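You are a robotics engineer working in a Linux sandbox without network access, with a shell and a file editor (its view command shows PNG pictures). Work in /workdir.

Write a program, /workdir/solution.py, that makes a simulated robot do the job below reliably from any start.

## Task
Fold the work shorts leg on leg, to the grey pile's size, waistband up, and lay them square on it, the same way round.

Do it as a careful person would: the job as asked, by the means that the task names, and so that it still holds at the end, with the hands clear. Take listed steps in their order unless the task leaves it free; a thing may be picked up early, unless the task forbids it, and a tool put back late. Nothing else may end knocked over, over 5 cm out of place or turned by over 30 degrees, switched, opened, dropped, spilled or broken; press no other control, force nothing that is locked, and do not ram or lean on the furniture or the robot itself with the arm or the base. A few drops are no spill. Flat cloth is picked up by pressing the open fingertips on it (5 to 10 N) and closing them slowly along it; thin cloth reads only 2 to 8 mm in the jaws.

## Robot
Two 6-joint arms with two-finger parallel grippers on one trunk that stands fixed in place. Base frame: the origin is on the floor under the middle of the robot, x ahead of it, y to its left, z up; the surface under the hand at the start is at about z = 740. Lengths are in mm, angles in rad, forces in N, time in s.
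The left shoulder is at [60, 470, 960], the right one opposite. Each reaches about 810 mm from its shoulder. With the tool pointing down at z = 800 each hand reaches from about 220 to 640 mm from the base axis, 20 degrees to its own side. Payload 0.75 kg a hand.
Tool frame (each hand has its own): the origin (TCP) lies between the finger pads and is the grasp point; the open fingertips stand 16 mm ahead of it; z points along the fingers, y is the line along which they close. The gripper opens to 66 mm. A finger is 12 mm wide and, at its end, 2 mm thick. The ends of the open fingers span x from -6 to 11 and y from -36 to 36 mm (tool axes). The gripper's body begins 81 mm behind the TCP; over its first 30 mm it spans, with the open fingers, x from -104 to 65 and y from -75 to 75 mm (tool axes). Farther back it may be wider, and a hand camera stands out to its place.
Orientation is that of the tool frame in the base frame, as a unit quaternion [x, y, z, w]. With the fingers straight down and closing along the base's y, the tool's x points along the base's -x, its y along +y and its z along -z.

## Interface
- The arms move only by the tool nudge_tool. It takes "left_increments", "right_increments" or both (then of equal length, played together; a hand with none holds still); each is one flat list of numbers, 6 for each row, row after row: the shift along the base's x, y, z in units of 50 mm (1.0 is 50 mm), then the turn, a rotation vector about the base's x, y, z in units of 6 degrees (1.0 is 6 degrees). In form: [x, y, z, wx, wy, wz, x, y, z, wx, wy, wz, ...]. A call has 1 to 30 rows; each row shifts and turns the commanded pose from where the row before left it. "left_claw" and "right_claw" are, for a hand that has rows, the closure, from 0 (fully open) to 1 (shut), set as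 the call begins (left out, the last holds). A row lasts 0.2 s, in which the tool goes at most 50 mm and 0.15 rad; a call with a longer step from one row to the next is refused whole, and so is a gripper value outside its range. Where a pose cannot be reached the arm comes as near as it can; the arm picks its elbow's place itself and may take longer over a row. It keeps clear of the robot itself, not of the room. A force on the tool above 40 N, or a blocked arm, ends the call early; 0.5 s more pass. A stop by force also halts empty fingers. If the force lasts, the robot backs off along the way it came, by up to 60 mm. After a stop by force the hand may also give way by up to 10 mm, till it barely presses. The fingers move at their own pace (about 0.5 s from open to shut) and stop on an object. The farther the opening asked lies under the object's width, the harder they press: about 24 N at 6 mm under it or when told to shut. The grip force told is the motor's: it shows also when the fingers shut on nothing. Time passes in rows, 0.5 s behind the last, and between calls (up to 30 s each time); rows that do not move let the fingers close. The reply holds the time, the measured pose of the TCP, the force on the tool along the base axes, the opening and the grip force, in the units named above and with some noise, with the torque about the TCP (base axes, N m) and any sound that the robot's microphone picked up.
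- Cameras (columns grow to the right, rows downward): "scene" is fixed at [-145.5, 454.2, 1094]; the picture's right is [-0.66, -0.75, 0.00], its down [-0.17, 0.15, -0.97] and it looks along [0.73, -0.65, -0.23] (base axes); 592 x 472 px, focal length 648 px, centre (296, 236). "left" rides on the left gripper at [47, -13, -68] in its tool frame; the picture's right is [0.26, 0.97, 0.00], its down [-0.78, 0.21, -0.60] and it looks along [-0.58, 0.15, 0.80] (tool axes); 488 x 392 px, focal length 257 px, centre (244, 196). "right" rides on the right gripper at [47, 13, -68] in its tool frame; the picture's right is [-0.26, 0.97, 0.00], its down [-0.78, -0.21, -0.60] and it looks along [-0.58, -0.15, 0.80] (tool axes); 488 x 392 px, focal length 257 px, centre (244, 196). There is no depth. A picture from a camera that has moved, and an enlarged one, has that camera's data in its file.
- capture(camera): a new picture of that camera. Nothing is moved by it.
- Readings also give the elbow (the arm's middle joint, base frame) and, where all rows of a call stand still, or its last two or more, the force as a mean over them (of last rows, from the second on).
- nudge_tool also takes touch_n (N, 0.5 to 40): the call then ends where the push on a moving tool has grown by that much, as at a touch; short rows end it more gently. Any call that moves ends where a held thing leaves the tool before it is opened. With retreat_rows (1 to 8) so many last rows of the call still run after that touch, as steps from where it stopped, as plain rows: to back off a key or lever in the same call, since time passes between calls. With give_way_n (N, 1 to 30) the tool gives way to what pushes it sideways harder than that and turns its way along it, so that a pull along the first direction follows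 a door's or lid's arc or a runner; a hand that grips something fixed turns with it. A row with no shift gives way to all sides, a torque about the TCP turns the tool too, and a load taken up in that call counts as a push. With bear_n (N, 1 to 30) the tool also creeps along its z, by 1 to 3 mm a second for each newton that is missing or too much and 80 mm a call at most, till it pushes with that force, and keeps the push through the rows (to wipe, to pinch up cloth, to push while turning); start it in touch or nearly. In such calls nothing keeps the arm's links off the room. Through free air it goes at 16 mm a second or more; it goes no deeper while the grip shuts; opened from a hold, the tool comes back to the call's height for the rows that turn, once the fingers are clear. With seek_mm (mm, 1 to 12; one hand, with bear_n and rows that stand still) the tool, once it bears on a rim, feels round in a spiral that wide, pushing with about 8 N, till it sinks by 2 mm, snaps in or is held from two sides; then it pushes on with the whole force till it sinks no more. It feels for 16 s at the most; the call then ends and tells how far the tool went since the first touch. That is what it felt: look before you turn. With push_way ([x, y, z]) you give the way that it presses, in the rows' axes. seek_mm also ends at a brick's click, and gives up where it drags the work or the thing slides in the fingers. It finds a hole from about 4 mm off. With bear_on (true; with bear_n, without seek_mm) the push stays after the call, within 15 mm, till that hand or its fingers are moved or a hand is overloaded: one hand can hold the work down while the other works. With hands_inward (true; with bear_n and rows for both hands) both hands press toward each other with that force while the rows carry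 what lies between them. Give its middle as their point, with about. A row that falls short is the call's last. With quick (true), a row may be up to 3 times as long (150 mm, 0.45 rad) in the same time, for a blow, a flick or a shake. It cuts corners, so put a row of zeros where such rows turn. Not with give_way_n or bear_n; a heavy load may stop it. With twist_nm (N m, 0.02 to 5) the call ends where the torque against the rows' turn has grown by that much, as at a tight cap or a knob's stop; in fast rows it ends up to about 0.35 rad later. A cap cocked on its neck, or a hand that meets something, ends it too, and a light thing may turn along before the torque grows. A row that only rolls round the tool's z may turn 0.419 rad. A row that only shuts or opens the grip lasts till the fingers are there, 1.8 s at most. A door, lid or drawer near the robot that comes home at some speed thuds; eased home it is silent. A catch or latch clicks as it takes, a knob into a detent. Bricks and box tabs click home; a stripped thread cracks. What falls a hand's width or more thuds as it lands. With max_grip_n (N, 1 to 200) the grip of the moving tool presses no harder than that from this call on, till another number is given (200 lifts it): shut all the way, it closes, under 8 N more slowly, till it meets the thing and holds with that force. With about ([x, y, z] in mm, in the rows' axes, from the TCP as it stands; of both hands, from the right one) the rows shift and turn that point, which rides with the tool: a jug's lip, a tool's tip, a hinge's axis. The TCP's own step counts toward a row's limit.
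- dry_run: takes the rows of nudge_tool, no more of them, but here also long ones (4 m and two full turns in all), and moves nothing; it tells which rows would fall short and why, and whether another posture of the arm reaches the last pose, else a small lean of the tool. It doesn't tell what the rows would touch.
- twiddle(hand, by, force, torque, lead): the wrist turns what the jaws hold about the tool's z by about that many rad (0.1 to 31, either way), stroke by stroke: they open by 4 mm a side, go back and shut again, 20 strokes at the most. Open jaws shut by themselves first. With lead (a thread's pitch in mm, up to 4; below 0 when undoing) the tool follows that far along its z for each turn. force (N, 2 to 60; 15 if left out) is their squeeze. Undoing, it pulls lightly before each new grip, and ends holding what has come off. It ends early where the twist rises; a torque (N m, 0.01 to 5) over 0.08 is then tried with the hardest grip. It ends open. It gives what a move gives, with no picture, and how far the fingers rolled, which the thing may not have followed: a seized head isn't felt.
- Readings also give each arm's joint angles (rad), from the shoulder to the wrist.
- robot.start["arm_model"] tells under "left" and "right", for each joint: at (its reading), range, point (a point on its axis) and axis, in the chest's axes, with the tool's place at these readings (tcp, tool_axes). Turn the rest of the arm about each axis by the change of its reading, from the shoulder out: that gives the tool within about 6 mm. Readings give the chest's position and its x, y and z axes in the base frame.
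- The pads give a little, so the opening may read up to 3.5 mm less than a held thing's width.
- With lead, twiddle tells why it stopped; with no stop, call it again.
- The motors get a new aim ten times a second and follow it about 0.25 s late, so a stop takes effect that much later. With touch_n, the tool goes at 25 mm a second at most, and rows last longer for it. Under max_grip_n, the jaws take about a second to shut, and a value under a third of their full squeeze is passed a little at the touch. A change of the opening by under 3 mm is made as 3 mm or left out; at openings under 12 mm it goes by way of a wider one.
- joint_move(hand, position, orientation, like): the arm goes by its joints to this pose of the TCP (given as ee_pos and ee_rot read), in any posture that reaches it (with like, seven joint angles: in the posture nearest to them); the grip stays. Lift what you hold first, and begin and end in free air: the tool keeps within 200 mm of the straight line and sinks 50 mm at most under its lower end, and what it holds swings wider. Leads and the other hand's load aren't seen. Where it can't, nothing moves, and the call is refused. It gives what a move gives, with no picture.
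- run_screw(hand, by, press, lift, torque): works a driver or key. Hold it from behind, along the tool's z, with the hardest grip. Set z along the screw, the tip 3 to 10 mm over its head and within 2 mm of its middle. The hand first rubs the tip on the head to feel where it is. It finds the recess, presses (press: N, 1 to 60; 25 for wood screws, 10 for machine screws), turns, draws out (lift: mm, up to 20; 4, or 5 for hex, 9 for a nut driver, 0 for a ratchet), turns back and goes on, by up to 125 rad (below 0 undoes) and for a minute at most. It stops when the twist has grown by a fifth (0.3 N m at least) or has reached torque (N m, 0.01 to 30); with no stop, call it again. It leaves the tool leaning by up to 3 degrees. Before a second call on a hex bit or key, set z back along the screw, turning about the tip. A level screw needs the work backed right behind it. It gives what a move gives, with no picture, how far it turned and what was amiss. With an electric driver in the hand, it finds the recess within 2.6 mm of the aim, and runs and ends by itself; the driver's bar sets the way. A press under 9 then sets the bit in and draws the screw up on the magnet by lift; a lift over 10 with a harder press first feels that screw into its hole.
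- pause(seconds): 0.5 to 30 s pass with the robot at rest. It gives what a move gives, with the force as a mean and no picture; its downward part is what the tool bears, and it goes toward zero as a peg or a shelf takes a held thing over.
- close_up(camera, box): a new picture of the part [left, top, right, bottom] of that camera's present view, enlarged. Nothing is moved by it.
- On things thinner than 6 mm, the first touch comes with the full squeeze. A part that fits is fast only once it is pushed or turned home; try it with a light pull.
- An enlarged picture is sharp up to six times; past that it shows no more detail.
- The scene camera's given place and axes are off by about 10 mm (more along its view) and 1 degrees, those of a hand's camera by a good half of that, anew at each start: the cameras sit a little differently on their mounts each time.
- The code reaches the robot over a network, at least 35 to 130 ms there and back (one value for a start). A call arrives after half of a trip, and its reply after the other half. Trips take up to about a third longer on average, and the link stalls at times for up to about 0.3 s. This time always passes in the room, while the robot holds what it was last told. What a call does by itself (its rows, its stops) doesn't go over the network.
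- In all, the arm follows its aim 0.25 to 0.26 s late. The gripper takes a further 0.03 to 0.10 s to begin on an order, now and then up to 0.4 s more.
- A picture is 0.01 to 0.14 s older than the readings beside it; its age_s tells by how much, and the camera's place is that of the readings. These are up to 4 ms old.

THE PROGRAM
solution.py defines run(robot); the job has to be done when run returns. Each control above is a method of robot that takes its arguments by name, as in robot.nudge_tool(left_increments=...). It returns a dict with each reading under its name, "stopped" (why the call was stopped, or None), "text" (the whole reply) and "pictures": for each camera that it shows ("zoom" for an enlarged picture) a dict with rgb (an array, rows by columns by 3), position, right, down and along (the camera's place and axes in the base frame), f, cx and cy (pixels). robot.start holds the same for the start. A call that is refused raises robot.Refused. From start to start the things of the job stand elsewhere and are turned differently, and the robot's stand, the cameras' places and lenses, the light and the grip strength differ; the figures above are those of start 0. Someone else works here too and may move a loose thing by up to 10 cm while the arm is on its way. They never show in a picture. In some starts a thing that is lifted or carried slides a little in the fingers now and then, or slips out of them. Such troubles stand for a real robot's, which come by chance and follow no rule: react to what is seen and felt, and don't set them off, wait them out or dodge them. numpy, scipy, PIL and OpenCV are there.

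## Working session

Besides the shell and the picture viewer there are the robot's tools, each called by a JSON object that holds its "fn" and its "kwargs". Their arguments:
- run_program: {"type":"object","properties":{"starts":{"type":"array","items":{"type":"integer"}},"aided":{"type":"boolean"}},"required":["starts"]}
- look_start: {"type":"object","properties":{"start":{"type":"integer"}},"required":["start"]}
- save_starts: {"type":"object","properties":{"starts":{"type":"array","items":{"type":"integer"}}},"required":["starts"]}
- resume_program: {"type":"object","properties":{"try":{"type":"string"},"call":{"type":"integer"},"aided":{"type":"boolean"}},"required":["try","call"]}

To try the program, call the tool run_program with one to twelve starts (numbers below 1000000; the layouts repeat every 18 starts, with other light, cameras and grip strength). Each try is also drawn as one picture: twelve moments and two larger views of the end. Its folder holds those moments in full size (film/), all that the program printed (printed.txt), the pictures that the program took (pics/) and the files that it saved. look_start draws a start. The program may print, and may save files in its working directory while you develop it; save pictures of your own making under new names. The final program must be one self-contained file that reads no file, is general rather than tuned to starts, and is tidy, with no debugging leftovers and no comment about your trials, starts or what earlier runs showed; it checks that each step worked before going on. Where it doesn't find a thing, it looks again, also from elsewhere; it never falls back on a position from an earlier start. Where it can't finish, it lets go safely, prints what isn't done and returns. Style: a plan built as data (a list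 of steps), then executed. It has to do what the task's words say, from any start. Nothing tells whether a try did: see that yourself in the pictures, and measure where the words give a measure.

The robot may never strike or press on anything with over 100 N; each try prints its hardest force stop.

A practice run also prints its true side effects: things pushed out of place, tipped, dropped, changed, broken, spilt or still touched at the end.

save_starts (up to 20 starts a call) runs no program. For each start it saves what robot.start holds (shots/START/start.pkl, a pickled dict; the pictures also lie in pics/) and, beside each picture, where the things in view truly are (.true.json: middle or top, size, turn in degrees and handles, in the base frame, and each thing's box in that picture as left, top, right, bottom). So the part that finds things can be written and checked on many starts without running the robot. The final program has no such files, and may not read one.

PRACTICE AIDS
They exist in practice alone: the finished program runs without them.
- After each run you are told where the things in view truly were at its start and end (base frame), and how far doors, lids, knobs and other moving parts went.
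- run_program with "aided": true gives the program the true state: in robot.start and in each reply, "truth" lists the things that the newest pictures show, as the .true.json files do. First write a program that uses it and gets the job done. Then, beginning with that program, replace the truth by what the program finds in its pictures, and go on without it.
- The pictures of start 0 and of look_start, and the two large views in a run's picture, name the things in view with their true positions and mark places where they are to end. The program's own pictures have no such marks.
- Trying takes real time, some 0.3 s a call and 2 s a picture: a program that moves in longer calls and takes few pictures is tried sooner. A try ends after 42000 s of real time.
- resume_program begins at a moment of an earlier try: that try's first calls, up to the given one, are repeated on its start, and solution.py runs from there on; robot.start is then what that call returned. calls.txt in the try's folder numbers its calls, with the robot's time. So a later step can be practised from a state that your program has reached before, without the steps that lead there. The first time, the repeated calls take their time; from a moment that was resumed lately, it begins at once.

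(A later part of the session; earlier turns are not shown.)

```bash
cd /workdir; sed -n 760,1060p dev/sol.py; cat dev/hooks.py
```

```text
    def close_legs(self):
        """Slides the left leg over until its inner edge meets the right leg's."""
        arms, shorts = self.arms, self.shorts
        rotation = fingers_down(shorts.angle, -10)
        start = shorts.at(45, 85)
        arms.lower({LEFT: (start, rotation)})
        slid = -arms.slide(LEFT, [[(start - (LEG_GAP + 6) * shorts.left, rotation)]], 7) @ shorts.left
        arms.rest(LEFT)
        if slid < LEG_GAP - 8:
            raise Unfinished("the legs could not be brought together")
        self.junction = shorts.at(43, -slid / 2)

    def lift_hem(self):
        """Pinches both legs where they meet and lifts them, which draws the waistband within reach."""
        arms = self.arms
        rotation = fingers_down(self.shorts.angle - 8, -18)
        arms.lower({RIGHT: (self.junction, rotation)})
        arms.pinch([RIGHT], HEM_FORCE)
        arms.pick_up([RIGHT])
        self.check_hold([RIGHT], "the hem")
        within_reach = SHOULDER[LEFT][0] + np.sqrt(690 ** 2 - (SHOULDER[LEFT][1] - self.shorts.origin[1]) ** 2)
        height = np.clip(980 + (555 - within_reach) / 1.17, 940, 1030)
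        high = stretched(RIGHT, (235, max(self.junction[1], 20), height), leaned(fingers_down(0), 15, 90))
        arms.move([{RIGHT: (at_height(self.junction, 840), rotation)}, {RIGHT: high}], step=25)
        arms.settle({RIGHT: high}, 8)

    def check_hold(self, hands, what):
        if any(self.arms.width(hand) < 1.5 for hand in hands):
            raise Unfinished(f"{what} slipped out of the fingers")

    def find_waistband(self):
        arms = self.arms
        hem = arms.tip(RIGHT)
        guess = Frame(hem[0] + 325, self.shorts.origin[1], 0)
        ends = [(x, y) for x in (-110, -60, -10) for y in (-220, -180, 180, 220)] + [(-30, 0), (30, 0)]
        for height in (1120, 1170, 1080, 1140):
            arms.aim(LEFT, guess.to_base(ends), height, elsewhere=True)
            for _ in range(3):
                neck = waistband_middle(*arms.edges(LEFT, OPEN_SHORTS), hem)
                if neck is None:
                    break
                excess = level_distance(neck.origin, SHOULDER[LEFT]) - 706
                if excess < 0 or arms.tip(RIGHT)[2] > 1060:
                    return neck
                arms.lift([RIGHT], min(excess + 20, 60))
        raise Unfinished("the waistband was not found")

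    def pinch_waistband(self):
        """Pinches the front and the back of the waistband in their middle with the left hand."""
        arms = self.arms
        for claw, depth in ((0.25, 30), (0.0, 36), (0.0, 42)):
            neck = self.find_waistband()
            point = neck.at(-depth, 0)
            arms.shift({RIGHT: [np.array([25, 0, -25])]})
            for skew in (0, -12, -24, -36):
                rotation = level_grip(LEFT, point, neck.angle + skew, skews=range(0, -31, -5))
                if rotation is not None and arms.lower({LEFT: (point, rotation)}, claw=claw):
                    break
            else:
                raise Unfinished("the waistband is out of reach")
            arms.pinch([LEFT], NECK_FORCE)
            arms.pick_up([LEFT])
            self.check_hold([RIGHT], "the hem")
            if arms.width(LEFT) > 3.1:
                return
            arms.move([{LEFT: (point + [0, 0, 8], rotation)}], step=15)
            arms.hold([LEFT], 2, claw=0)
            arms.lift([LEFT], 100)
            arms.shift({RIGHT: [np.array([-25, 0, 25])]})
        raise Unfinished("the waistband could not be pinched")

    def lay_leg_on_leg(self):
        """Lets the halves hang back to back and lays them down sideways, outer edge first."""
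        arms = self.arms
        pile = self.pile.to_base(PILE.points)
        for angle in LAY_ANGLE - np.arange(5):
            line = Frame(249, -22 + 0.3 * self.shorts.origin[1], angle + 7)
            if np.linalg.norm(pile - line.to_base([RIDGE, 0]), axis=1).min() > 55:
                break
        travel = heading(angle + 104)
        ends = {RIGHT: line.at(0, 0, BENCH), LEFT: line.at(RIDGE, 0, BENCH)}

        def station(number):
            tips = {hand: ends[hand] - travel * SIDE_LAY[hand][number][0] + UP * SIDE_LAY[hand][number][1]
                    for hand in HANDS}
            return {RIGHT: stretched(RIGHT, tips[RIGHT], fingers_down(line.angle, -3 * number)),
                    LEFT: stretched(LEFT, tips[LEFT], leaned(fingers_down(line.angle - 10), 30, bearing(-travel)))}

        neck, hanging = arms.tip(LEFT), station(0)
        raised = {LEFT: stretched(LEFT, at_height(neck, 980), fingers_down(8)),
                  RIGHT: stretched(RIGHT, (260, neck[1] - 170, 1045), fingers_down(20))}
        waist_high = {hand: stretched(hand, hanging[hand][0] + offset, hanging[hand][1])
                      for hand, offset in ((LEFT, [0, 0, 135] - 30 * line.ahead), (RIGHT, [0, 0, -20] - 20 * line.ahead))}
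        arms.move([raised, waist_high], step=22, wait=3)
        arms.tighten(HANDS)
        arms.move([hanging], step=22)
        arms.settle(hanging, 8)
        arms.hold(HANDS, 4)
        self.check_hold(HANDS, "the shorts")
        arms.move([station(number) for number in range(1, 5)], step=16)
        arms.move([station(5)], step=12)
        arms.hold(HANDS, 2, claw=0.6)
        arms.shift({RIGHT: [heading(angle + 62) * 28], LEFT: [travel * 22 + [0, 0, 26]]}, step=15)
        arms.shift({RIGHT: [np.array([10, 10, 120])], LEFT: [np.array([0, 0, 100])]})
        arms.hold(HANDS, 1, claw=0)
        arms.rest(LEFT)
        self.shorts, _ = arms.locate(RIGHT, HALVED_SHORTS, Frame.through((40, -70), line.origin, angle))

    def parking_place(self):
        """The nearest place for the halved shorts that is clear of the pile's berth and of other things."""
        arms, line = self.arms, Frame(*self.berth.origin, PARK_ANGLE)
        aside = clearance(line, self.berth) - 20
        places = [Frame(*line.to_base([ahead, aside]), PARK_ANGLE) for ahead in range(-300, -80, 4)]
        places = [place for place in places if 568 < level_distance(place.at(215, -243), SHOULDER[RIGHT]) < 612]
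        arms.aim(RIGHT, places[0].to_base(list(product((-20, 40, 200), (-150, -250, -340)))), 1080)
        clutter = arms.clutter(RIGHT)

        def covered(place):
            return (abs(place.to_local(clutter) - (146, -225)) < (154, 115)).all(1).sum() // 5

        return min(places, key=covered)

    def make_room(self):
        """Slides the halved shorts out of the pile's berth; a short stroke back takes out the bend that this makes."""
        arms, place = self.arms, self.parking_place()

        def turn_missed(contact):
            middle = (self.shorts.angle + place.angle) / 2
            way = turned(place.to_base(contact) - self.shorts.to_base(contact), -middle)
            arm = np.subtract(contact, (228, -142))
            turn = np.degrees((arm[0] * way[1] - arm[1] * way[0]) / (165 ** 2 + arm @ arm))
            return abs(self.shorts.angle + turn - place.angle)

        for _ in range(3):
            contact = min(((x, -215) for x in range(100, 301, 5)), key=turn_missed)
            start, end = self.shorts.at(*contact, CLOTH + 3), place.at(*contact, CLOTH + 3)
            points = [*np.linspace(start, end - OVERSHOOT * place.left, 4), end + 3 * place.left]
            yaws = [*np.linspace(self.shorts.angle, place.angle, 4), place.angle]
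            path = [(point, level_grip(RIGHT, point, yaw, range(10, 56, 2))) for point, yaw in zip(points, yaws)]
            if any(rotation is None for _, rotation in path) or not arms.lower({RIGHT: path[0]}):
                break
            arms.slide(RIGHT, [path[1:-1], path[-1:]], TOW_FORCE)
            self.shorts, _ = arms.locate(RIGHT, HALVED_SHORTS, place)
            if clearance(self.shorts, self.berth) > 4:
                return
        raise Unfinished("there is no room for the pile beside the shorts")

    def push(self, frames, offsets):
        """Pushes the pile through frames with the left hand's open fingertips, which glide on the bench."""
        arms = self.arms
        way = int(np.sign(frames[-1].origin[1] - frames[0].origin[1]))
        edge = PUSHED_EDGE[way]
        along = np.clip((offsets.min() + offsets.max()) / 2 - 5, edge.least, edge.most)

        def pose(frame, gap=0):
            tip = frame.at(along, -way * (edge.distance + gap), BENCH)
            rotations = [fingers_down(frame.angle + 90 * way, lean) for lean in range(20, -21, -2)]
            return tip, next((r for r in rotations if reachable(LEFT, tip, r, 588)), rotations[-1])

        if arms.lower({LEFT: pose(frames[0], gap=22)}):
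            arms.slide(LEFT, [[pose(frame) for frame in frames]], 2, frames[-1].left * -way * 15)
        else:
            arms.lift([LEFT], 100)

    def push_pile(self, goals, find):
        """Pushes the pile in stages toward the best of some goals, each of which has a cost, and looks after each."""
        way = np.sign(goals[0][0].origin[1] - self.pile.origin[1])
        for _ in range(5):
            goal = best_goal(self.pile, goals)
            distance = way * self.pile.to_local(goal.origin)[1]
            if distance < 16:
                break
            frames, offsets = push_path(self.pile, goal)
            count = 5 if distance > 220 or distance > 90 and np.ptp(offsets) > 56 else 9
            self.push(frames[:count], offsets[:count])
            self.pile = find(frames[count - 1])

    def fetch_pile(self):
        """Slides the pile to its berth."""
        arms, berth = self.arms, self.berth
        arms.rest(RIGHT)
        self.home = self.pile = arms.locate(LEFT, PILE, self.pile)[0]
        goals = [goal for goal in berths(berth.angle) if clearance(self.shorts, goal[0]) > 2]
        self.push_pile(goals, lambda guess: arms.locate(LEFT, PILE, guess, views=1)[0])
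        if np.linalg.norm(self.pile.origin - berth.origin) > 60:
            raise Unfinished("the pile did not reach the middle of the bench")

    def pinch_fold_line(self):
        """Pinches both plies at both ends of the second fold line."""
        arms = self.arms
        arms.rest(LEFT)
        shorts, (points, normals) = arms.locate(RIGHT, HALVED_SHORTS, self.shorts)
        local, facing = shorts.to_local(points), turned(normals, -shorts.angle)

        def edge_at(axis, sign, low, high, nominal):
            chosen = (facing[:, axis] * sign > 0.7) & (local[:, 1 - axis] > low) & (local[:, 1 - axis] < high)
            chosen &= abs(local[:, axis] - nominal) < 45
            return np.median(local[chosen, axis]) if chosen.sum() > 8 else nominal

        fold = edge_at(0, 1, -150, -20, LENGTH) - FOLDED_LENGTH
        seam, outer = edge_at(1, 1, fold, fold + 90, 0), edge_at(1, -1, fold - 20, fold + 45, -283)
        self.shorts, self.grips = shorts, {LEFT: -SEAM_DEPTH, RIGHT: outer + EDGE_DEPTH - seam}
        station = {}
        for hand, leans in ((RIGHT, range(PICK_LEAN, 0, -2)), (LEFT, range(18, 50, 2))):
            point = shorts.at(fold, seam + self.grips[hand], CLOTH + 4)
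            yaw = shorts.angle + 90 * SIDE[hand]
            station[hand] = point, level_grip(hand, point, yaw, leans, range(0, -25 * SIDE[hand], -2 * SIDE[hand]))
            if station[hand][1] is None:
                raise Unfinished("the fold line is out of reach")
            self.skews[hand] = wrapped(bearing(station[hand][1].apply([0, 1, 0])) - 90 - yaw)
        if not arms.lower(station):
            raise Unfinished("the fold line is out of reach")
        arms.pinch(HANDS, FOLD_FORCE)
        arms.pick_up(HANDS)
        self.check_hold(HANDS, "the fold")

    def lay_on_pile(self):
        """Lifts the shorts by the fold line and drapes them on the pile, waistband first."""
        arms, pile = self.arms, self.pile
        drop = FOLDED_LENGTH - HALF_OPENING

        def station(frame, x, z, aside=0, roll=0, leans=(0, 24)):
            for short in range(0, 60, 4):
                poses = {hand: carrying(hand, frame.at(x, SEAM_AT + self.grips[hand] - aside - short, z),
                                        frame.angle + self.skews[hand], lean, roll) for hand, lean in zip(HANDS, leans)}
                if poses[RIGHT] and poses[LEFT]:
                    return poses
            raise Unfinished("the pile is out of reach")

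        def laying(height, behind=0, aside=0):
            return station(pile, WAIST_AT - drop + height + behind, PILE_TOP + LAY_HEIGHT + height, aside,
                           LAY_ROLL * (1 - height / drop))

        here = Frame.through((0, SEAM_AT + self.grips[LEFT]), arms.tip(LEFT), self.shorts.angle)
        hanging = laying(drop + 12, LAY_PATH[0][1] - 12, LAY_PATH[0][2])
        arms.move([station(here, 0, z, leans=(18, 30)) for z in (900, PILE_TOP + drop + 45)], step=25)
        arms.tighten(HANDS)
        arms.move([hanging], step=20)
        arms.settle(hanging, 5)
        arms.hold(HANDS, 6)
        self.check_hold(HANDS, "the shorts")
        arms.move([laying(*waypoint) for waypoint in LAY_PATH], step=14)
        arms.move([laying(0)], step=10)
        arms.settle(laying(0), 5)
        arms.hold(HANDS, 2, claw=0.7)
        back = -pile.ahead * 28
        arms.shift({hand: [back + [0, 0, 8], back + [0, 0, 130]] for hand in HANDS}, step=14)
        arms.hold(HANDS, 1, claw=0)
        arms.rest(RIGHT)

    def return_pile(self):
        """Slides the loaded pile back to where it stood, but clear of the robot and of the bench's edge."""
        arms, home = self.arms, self.home
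        shorts = arms.locate(LEFT, FOLDED_SHORTS, self.pile)[0]
        offset, twist = shorts.to_local(self.pile.origin), self.pile.angle - shorts.angle
        x, y = np.clip(362, home.origin[0], home.origin[0] + 20), home.origin[1] - 4

        def find(guess):
            seen = arms.locate(LEFT, FOLDED_SHORTS, guess, views=1)[0]
            return Frame(*seen.to_base(offset), seen.angle + twist)

        self.push_pile([(Frame(x + dx, y, home.angle + turn), 1.5 * abs(dx) + 1.2 * abs(turn))
                        for dx in range(-24, 25, 4) for turn in range(-18, 19, 2)], find)
        if np.linalg.norm(self.pile.origin - home.origin) > 45:
            raise Unfinished("the pile is not back in its place")

    def withdraw(self):
        """Lets go of anything held and takes both hands clear."""
        arms = self.arms
        arms.hold(HANDS, 3, claw=0)
        for hand in HANDS:
            arms.rest(hand)


PLAN = [
    ("find the shorts", Job.survey),
    ("find the pile", Job.find_pile),
    ("bring the legs together", Job.close_legs),
    ("lift the hem", Job.lift_hem),
    ("take the waistband", Job.pinch_waistband),
    ("lay leg on leg", Job.lay_leg_on_leg),
    ("make room for the pile", Job.make_room),
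    ("fetch the pile", Job.fetch_pile),
    ("take the second fold line", Job.pinch_fold_line),
    ("lay the shorts on the pile", Job.lay_on_pile),
    ("put the pile back", Job.return_pile),
]


def run(robot):
    job = Job(robot)
    for number, (_, step) in enumerate(PLAN):
        try:
            step(job)
        except (Unfinished, robot.Refused) as trouble:
            print(f"Stopped: {trouble}. Not done:", "; ".join(name for name, _ in PLAN[number:]))
            break
    job.withdraw()


# ======== development hooks (not part of the final program)
import json, pickle, traceback
np.set_printoptions(precision=1, suppress=True, linewidth=200)
def log(*a):
    with open('log.txt','a') as f: print(*a,file=f)
Frame.__repr__=lambda s:'(%.0f,%.0f,%.1f)'%(*s.origin,s.angle)
LAYOUT={0:(378.1,176.9),1:(335.6,108.5),2:(335.4,109.5),3:(318.1,154.3),4:(423.7,249.8),5:(311.9,165.7),6:(387.7,316.0),7:(332.1,120.1),8:(330.4,123.2),9:(335.5,109.3),10:(326.3,134.6),11:(367.8,198.1),12:(328.8,127.9),13:(328.6,128.8),14:(327.8,129.8),15:(323.9,140.3),16:(273.6,91.3),17:(434.5,233.2)}
ZS={1:1007.5,2:1044.9,9:1016.3,12:1046.6,13:992.1,14:1009.7}
VARIANTS={}; STOP=None; RESUME=None; CUR={}
def level(A,h,r):
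    y=A.pose(h)[1].apply([0,1,0]); ax=np.cross(y,[0,0,1])
    return 'roll=%.1f M=%.2f'%(np.degrees(y[2]),np.dot(r[h+'_moment'],ax))
class Spy:
    def __init__(s,r): s.r=r; s.start=r.start; s.Refused=r.Refused; s.n=0; s.truth={}
    def call(s,name,**a):
        s.n+=1; r=getattr(s.r,name)(**a)
        for t in r.get('truth') or []: s.truth[t['name']+('L' if t['name']=='folded shorts' and t['centre'][2]<755 else '')]=t
        if name=='capture':
            with open('caps.jsonl','a') as f: f.write(json.dumps({'n':s.n,'cam':a['camera'],'step':CUR.get('step'),'errors':CUR['job'].arms.errors,**{k:v for k,v in {**CUR['job'].arms.reply,**r}.items() if k not in('pictures','text')}},default=lambda o:np.array(o).tolist())+'\n')
        if name in('nudge_tool','joint_move'):
            A=CUR['job'].arms; old=A.reply; A.reply=r; hs=[h for h in HANDS if h+'_increments' in a or a.get('hand')==h]
            tag=','.join('%s=%s'%(k,v) for k,v in a.items() if k in('bear_n','max_grip_n',hs[0]+'_claw'))
            log('#%d t=%.0f %s %s'%(s.n,r['time'],name[0],tag),*['%s %s F=%s w=%s g=%s'%(h[0],A.tip(h),np.array(r[h+'_wrist_force']).round(),r[h+'_width'],r[h+'_gripper_force']) for h in hs],*([level(A,h,r) for h in hs] if 'bear_n' in a or CUR.get('lv') else []),r['stopped'] or '',*['SHORT '+l[:200] for l in r['text'].split('\n') if 'out of reach' in l]); A.reply=old
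        return r
    def __getattr__(s,name): return lambda **a:s.call(name,**a)
def tell(tag=''):
    T=CUR['spy'].truth; t=T.get('work shorts')
    if t and tag!='low': log('   TRUTH',tag,np.array(t['own_corners']).astype(int).tolist(),'neck',t['neck'],'top',t['top_z'],'open',t['lies_open'],'piles',[(*T[k]['centre'][:2],T[k]['yaw']+90) for k in('folded shorts','folded shortsL') if k in T])
    if t and 'folded shorts' in T and tag in('END','the shorts') and CUR['step'] not in('lay_leg_on_leg',):
        F=Frame(*T['folded shorts']['centre'][:2],T['folded shorts']['yaw']+90); f=lambda p:np.rint(F.to_local(np.array(p))).astype(int).tolist()
        log('   INPILE',tag,'corners',f(t['corners']),'own',f(t['own_corners']),'neck',f(t['neck']),'top',t['top_z'])
def spy_on(cls,name,show):
    f=getattr(cls,name)
    def g(*a,**k):
        r=f(*a,**k); show(r,*a,**k); return r
    setattr(cls,name,g)
spy_on(Arms,'locate',lambda r,s,h,sh,g,**k:(log('   LOCATED',sh.colour,r[0],'guess',g),tell()))
spy_on(Shape,'fit',lambda r,s,p,*a:CUR.get('step')!='survey' and log('   fit',s.colour,len(p),r[0],round(r[1],2)))
spy_on(Arms,'settle',lambda r,s,st,*a:log('   settled',*['%s want %s err %s %s'%(h[0],p[0],s.tip(h)-p[0],np.degrees((s.pose(h)[1]*p[1].inv()).as_rotvec())) for h,p in st.items()]))
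spy_on(Job,'find_waistband',lambda r,s:(log('   NECK',r),tell()))
def held(r,s,*a):
    s.arms.robot.capture(camera='scene'); tell(a[1])
    if CUR['step']=='lay_on_pile': s.arms.snap(LEFT)
    if CUR['step']=='lay_leg_on_leg': probe(s,'hang')
def probe(job,tag):
    A=job.arms; A.snap(LEFT); t=CUR['spy'].truth.get('work shorts'); l,r=A.tip(LEFT),A.tip(RIGHT); a=bearing(l-r)
    f=lambda p,o:[int(x) for x in (*turned((np.array(p)-o)[:2],-a),p[2]-o[2])]
    if t: log('   PROBE %-8s'%tag,'waist',*[f(p,l) for p in t['own_corners'][2:]],'neck',f(t['neck'],l),'hem',*[f(p,r) for p in t['own_corners'][:2]],'span',int(np.linalg.norm(l-r)),'w',A.width(LEFT),A.width(RIGHT))
def halved(r,s):
    t=CUR['spy'].truth.get('work shorts')
    if t: log('   HALVED',s.shorts,np.rint(s.shorts.to_local(np.array(t['own_corners']))).astype(int).tolist(),'neck',s.shorts.to_local(t['neck']).round(),'top',t['top_z'])
spy_on(Job,'lay_leg_on_leg',halved); spy_on(Job,'make_room',halved)
spy_on(Job,'check_hold',held)
spy_on(Job,'parking_place',lambda r,s:log('   PLACE',r,round(level_distance(r.at(215,-243),SHOULDER[RIGHT]))))
spy_on(Job,'pinch_fold_line',lambda r,s:log('   GRIPS',s.grips,s.skews))
spy_on(Arms,'lower',lambda r,s,st,**k:(log('   lowered',r),[s.snap(h) for h in st],tell('low')))
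spy_on(Job,'lay_on_pile',lambda r,s:(s.arms.robot.capture(camera='scene'),tell('END')))
spy_on(Job,'push',lambda r,s,fr,of:log('   PUSH',fr[0],fr[-1],of.round()))
spy_on(Job,'survey',lambda r,s:log('   CAL',s.shorts,s.arms.errors))
spy_on(Job,'find_pile',lambda r,s:log('   BERTH',s.pile,s.berth))
def run(robot):
    spy=Spy(robot); job=Job(spy); CUR.update(spy=spy,job=job); first=0
    p=robot.start['left_ee_pos']; k=min(LAYOUT,key=lambda i:abs(np.array(LAYOUT[i])-p[:2]).sum()+abs(ZS.get(i,p[2])-p[2]))
    if RESUME:
        import base64; first,k,st,job.arms.errors=pickle.loads(base64.b64decode(RESUME))
        job.__dict__.update({a:Frame(*b[1:]) if isinstance(b,tuple) and b[0]=='F' else b for a,b in st.items()})
        job.skews=job.skews or {}; job.grips=job.grips or {}
    globals().update(VARIANTS.get(k,{})); log('START',k,VARIANTS.get(k))
    for i,(name,step) in list(enumerate(PLAN))[first:]:
        CUR['step']=step.__name__; log('STEP',i,step.__name__,'after call',spy.n)
        pickle.dump((i,k,{a:('F',*b.origin,b.angle) if isinstance(b,Frame) else b for a,b in job.__dict__.items() if a!='arms'},job.arms.errors),open('state%d.pkl'%i,'wb'))
        try: getattr(job,step.__name__)()
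        except (Unfinished,robot.Refused) as e: log('FAIL',e); print('FAIL',name,e); break
        except Exception: log('CRASH',traceback.format_exc()); print('CRASH',name); break
        if step.__name__==STOP:
            if STOP=='lay_on_pile':
                A=job.arms; A.robot.capture(camera='scene')
                for pts in ([(139,-160),(-139,-160),(0,-190),(60,-160),(139,0),(-139,0)],[(139,160),(-139,160),(0,190),(139,0),(-139,0),(139,-40)]): A.aim(LEFT,job.pile.to_base(pts)); A.snap(LEFT)
                tell('END')
            return
    CUR['step']='withdraw'; job.withdraw(); spy.capture(camera='scene'); tell('END'); log('HOME',job.home,job.pile)
```

```bash
cd /workdir; diff dev/sol_036.py dev/sol.py | head -300
```

```text
11a12
> from contextlib import suppress
28c29,30
< TIP = np.array([0.0, 0, 16])
---
> TIP, UP = np.array([0.0, 0, 16]), np.array([0.0, 0, 1])
> ROLL_STEP = 2.0
217c219
<     options = sorted(product(range(int(least_lean), 76, 2), np.arange(least_roll, 40, 2)), key=lambda o: o[0] + 0.3 * o[1])
---
>     options = sorted(product(range(int(least_lean), 70, 2), np.arange(least_roll, 40, 2)), key=lambda o: o[0] + 0.3 * o[1])
221,222c223,224
<             break
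<     return tip, rotation
---
>             return tip, rotation
>     return None
532a535,536
>         if self.tip(hand)[2] < 840:
>             self.lift([hand], 100)
543a548,554
>     def clutter(self, hand):
>         """Bench points that a new picture shows covered by something other than the shorts."""
>         view = self.snap(hand)
>         other = (view.masks["wood"] + view.masks["green"] + finger_mask(hand) == 0).astype("u1")
>         rows, columns = np.nonzero(cv2.morphologyEx(other, cv2.MORPH_OPEN, np.ones((7, 7), "u1"))[::3, ::3])
>         return view.on_plane(3 * np.c_[columns, rows] + 0.5, BENCH, self.errors[hand])
> 
550c561
<         best = None
---
>         options = []
562,567c573,578
<             score = shown.mean() - 0.0007 * back - 0.012 * abs(solve_joints(hand, tip, rotation)[0] - joints).sum()
<             if best is None or score > best[0]:
<                 best = score, tip, rotation
<         if best is None:
<             raise Unfinished("the camera cannot be brought over the work")
<         self.swing(hand, *best[1:])
---
>             cost = 0.0007 * back + 0.012 * abs(solve_joints(hand, tip, rotation)[0] - joints).sum() - shown.mean()
>             options.append((cost, tip, rotation))
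>         for _, tip, rotation in sorted(options, key=lambda option: option[0])[:12]:
>             with suppress(self.robot.Refused):
>                 return self.swing(hand, tip, rotation)
>         raise Unfinished("the camera cannot be brought over the work")
587c598
<         """Brings the hands down to just over their poses; False if they meet something on the way."""
---
>         """Brings the hands down to just over their poses; False if they do not get there."""
589,590c600,604
<         for hand, (tip, rotation) in near.items():
<             self.swing(hand, *stretched(hand, tip + [0, 0, 95], rotation))
---
>         try:
>             for hand, (tip, rotation) in near.items():
>                 self.swing(hand, *stretched(hand, tip + [0, 0, 95], rotation))
>         except self.robot.Refused:
>             return False
597,598c611,618
<     def pinch(self, hands, force):
<         """Presses the fingertips on the cloth, closes them slowly along it and lifts it a little."""
---
>     def tipping(self, hand):
>         """The moment that a load on one finger alone puts on the tool."""
>         axis = np.cross(self.pose(hand)[1].apply([0, 1, 0]), UP)
>         return axis * (axis @ self.reply[hand + "_moment"])
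> 
>     def press(self, hands, force):
>         """Presses the fingertips down, and rolls each hand until both of its fingers bear."""
>         unloaded = {hand: self.tipping(hand) for hand in hands}
599a620,629
>         for _ in range(3):
>             share = {hand: (self.tipping(hand) - unloaded[hand]) / (force * HALF_OPENING / 1000) for hand in hands}
>             if all(np.linalg.norm(share[hand]) < 0.4 for hand in hands):
>                 break
>             self.play({hand: np.outer([1, 1, 0, 0], np.r_[0, 0, 0, share[hand].clip(-1, 1) * ROLL_STEP / 12])
>                        for hand in hands}, bear_n=force, **PRESS_DOWN)
> 
>     def pinch(self, hands, force):
>         """Presses the fingertips on the cloth and closes them slowly along it."""
>         self.press(hands, force)
601a632,633
> 
>     def pick_up(self, hands):
623,624c655,656
<     def slide(self, hand, path, force, away=0):
<         """Presses the open fingertips down, draws them along a path of poses and lifts them off."""
---
>     def slide(self, hand, paths, force, away=0):
>         """Presses the open fingertips down, draws them along paths of poses and lifts them off."""
627,631c659,665
<         stations = [{hand: (at_height(tip, start[2]), rotation)} for tip, rotation in path]
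<         self.move(stations, step=12, wait=2, bear_n=force, **PRESS_DOWN)
<         lag = at_height(path[-1][0] - self.tip(hand), 0)
<         if np.linalg.norm(lag) > 6:
<             self.move(stations[-1:], step=12, wait=2, bear_n=force, **PRESS_DOWN)
---
>         for path in paths:
>             stations = [{hand: (at_height(tip, start[2]), rotation)} for tip, rotation in path]
>             for _ in range(5):
>                 self.move(stations, step=12, wait=2, bear_n=force, **PRESS_DOWN)
>                 stations, lag = stations[-1:], at_height(path[-1][0] - self.tip(hand), 0)
>                 if np.linalg.norm(lag) < 7:
>                     break
683c717,720
< LAY_ANGLE, LAY_DRAG, PARK_ANGLE = 42.0, 55.0, 30.0
---
> LAY_ANGLE, PARK_ANGLE, OVERSHOOT = 42.0, 29.0, 24.0
> # The hands' ways in laying leg on leg: distance still to go, and height over the bench.
> SIDE_LAY = {RIGHT: [(338, 308), (328, 258), (245, 212), (115, 125), (24, 40), (0, 14)],
>             LEFT: [(235, 250), (225, 205), (158, 163), (81, 91), (18, 34), (0, 14)]}
696c733,734
<         self.shorts = self.pile = self.home = self.berth = self.junction = self.grips = None
---
>         self.shorts = self.pile = self.home = self.berth = self.junction = None
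>         self.grips, self.skews = {}, {}
729c767
<         slid = -arms.slide(LEFT, [(start - (LEG_GAP + 8) * shorts.left, rotation)], 7) @ shorts.left
---
>         slid = -arms.slide(LEFT, [[(start - (LEG_GAP + 6) * shorts.left, rotation)]], 7) @ shorts.left
738c776
<         rotation = fingers_down(self.shorts.angle, -18)
---
>         rotation = fingers_down(self.shorts.angle - 8, -18)
740a779
>         arms.pick_up([RIGHT])
775,777d813
<             rotation = level_grip(LEFT, point, neck.angle, skews=range(0, -31, -5))
<             if rotation is None:
<                 raise Unfinished("the waistband is out of reach")
779c815,820
<             arms.lower({LEFT: (point, rotation)}, claw=claw)
---
>             for skew in (0, -12, -24, -36):
>                 rotation = level_grip(LEFT, point, neck.angle + skew, skews=range(0, -31, -5))
>                 if rotation is not None and arms.lower({LEFT: (point, rotation)}, claw=claw):
>                     break
>             else:
>                 raise Unfinished("the waistband is out of reach")
780a822
>             arms.pick_up([LEFT])
800d841
<         drop = {RIGHT: 238, LEFT: 180}
802,803c843,844
<         def station(share, behind, above):
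<             tips = {hand: ends[hand] - travel * (drop[hand] * share + behind) + [0, 0, drop[hand] * share + above]
---
>         def station(number):
>             tips = {hand: ends[hand] - travel * SIDE_LAY[hand][number][0] + UP * SIDE_LAY[hand][number][1]
805c846
<             return {RIGHT: stretched(RIGHT, tips[RIGHT], fingers_down(line.angle, -15 * (1 - share))),
---
>             return {RIGHT: stretched(RIGHT, tips[RIGHT], fingers_down(line.angle, -3 * number)),
808c849
<         neck, hanging = arms.tip(LEFT), station(1, LAY_DRAG, 70)
---
>         neck, hanging = arms.tip(LEFT), station(0)
819,820c860,861
<         arms.move([station(1, LAY_DRAG - 10, 25), station(0.88, 0, 5), station(0.45, 0, 10), station(0.1, 0, 16)], step=16)
<         arms.move([station(0, 0, 14)], step=12)
---
>         arms.move([station(number) for number in range(1, 5)], step=16)
>         arms.move([station(5)], step=12)
827a869,882
>     def parking_place(self):
>         """The nearest place for the halved shorts that is clear of the pile's berth and of other things."""
>         arms, line = self.arms, Frame(*self.berth.origin, PARK_ANGLE)
>         aside = clearance(line, self.berth) - 20
>         places = [Frame(*line.to_base([ahead, aside]), PARK_ANGLE) for ahead in range(-300, -80, 4)]
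>         places = [place for place in places if 568 < level_distance(place.at(215, -243), SHOULDER[RIGHT]) < 612]
>         arms.aim(RIGHT, places[0].to_base(list(product((-20, 40, 200), (-150, -250, -340)))), 1080)
>         clutter = arms.clutter(RIGHT)
> 
>         def covered(place):
>             return (abs(place.to_local(clutter) - (146, -225)) < (154, 115)).all(1).sum() // 5
> 
>         return min(places, key=covered)
> 
829,833c884,885
<         """Slides the halved shorts sideways, by their outer edge, out of the pile's berth."""
<         arms = self.arms
<         places = (Frame.through((190, -243), SHOULDER[RIGHT] + 552 * heading(angle), PARK_ANGLE)
<                   for angle in np.arange(36, 0, -0.5))
<         place = next(place for place in places if clearance(place, self.berth) > 26)
---
>         """Slides the halved shorts out of the pile's berth; a short stroke back takes out the bend that this makes."""
>         arms, place = self.arms, self.parking_place()
845,849c897,900
<             path = []
<             for s in np.linspace(0, 1, 4):
<                 point, yaw = start + (end - start) * s, self.shorts.angle + (place.angle - self.shorts.angle) * s
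<                 path.append((point, level_grip(RIGHT, point, yaw, range(10, 50, 2))))
<             if any(rotation is None for _, rotation in path):
---
>             points = [*np.linspace(start, end - OVERSHOOT * place.left, 4), end + 3 * place.left]
>             yaws = [*np.linspace(self.shorts.angle, place.angle, 4), place.angle]
>             path = [(point, level_grip(RIGHT, point, yaw, range(10, 56, 2))) for point, yaw in zip(points, yaws)]
>             if any(rotation is None for _, rotation in path) or not arms.lower({RIGHT: path[0]}):
851,852c902
<             arms.lower({RIGHT: path[0]})
<             arms.slide(RIGHT, path[1:], TOW_FORCE)
---
>             arms.slide(RIGHT, [path[1:-1], path[-1:]], TOW_FORCE)
854c904
<             if clearance(self.shorts, self.berth) > 8:
---
>             if clearance(self.shorts, self.berth) > 4:
871c921
<             arms.slide(LEFT, [pose(frame) for frame in frames], 2, frames[-1].left * -way * 15)
---
>             arms.slide(LEFT, [[pose(frame) for frame in frames]], 2, frames[-1].left * -way * 15)
893c943
<         goals = [goal for goal in berths(berth.angle) if clearance(self.shorts, goal[0]) > 4]
---
>         goals = [goal for goal in berths(berth.angle) if clearance(self.shorts, goal[0]) > 2]
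916c966,967
<             station[hand] = point, level_grip(hand, point, shorts.angle + 90 * SIDE[hand], leans)
---
>             yaw = shorts.angle + 90 * SIDE[hand]
>             station[hand] = point, level_grip(hand, point, yaw, leans, range(0, -25 * SIDE[hand], -2 * SIDE[hand]))
919c970,972
<         arms.lower(station)
---
>             self.skews[hand] = wrapped(bearing(station[hand][1].apply([0, 1, 0])) - 90 - yaw)
>         if not arms.lower(station):
>             raise Unfinished("the fold line is out of reach")
920a974
>         arms.pick_up(HANDS)
929,930c983,988
<             return {hand: carrying(hand, frame.at(x, SEAM_AT + self.grips[hand] - aside, z), frame.angle, lean, roll)
<                     for hand, lean in zip(HANDS, leans)}
---
>             for short in range(0, 60, 4):
>                 poses = {hand: carrying(hand, frame.at(x, SEAM_AT + self.grips[hand] - aside - short, z),
>                                         frame.angle + self.skews[hand], lean, roll) for hand, lean in zip(HANDS, leans)}
>                 if poses[RIGHT] and poses[LEFT]:
>                     return poses
>             raise Unfinished("the pile is out of reach")
973,975d1030
<         for hand in HANDS:
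<             if arms.tip(hand)[2] < 860:
<                 arms.lift([hand], 110)
```

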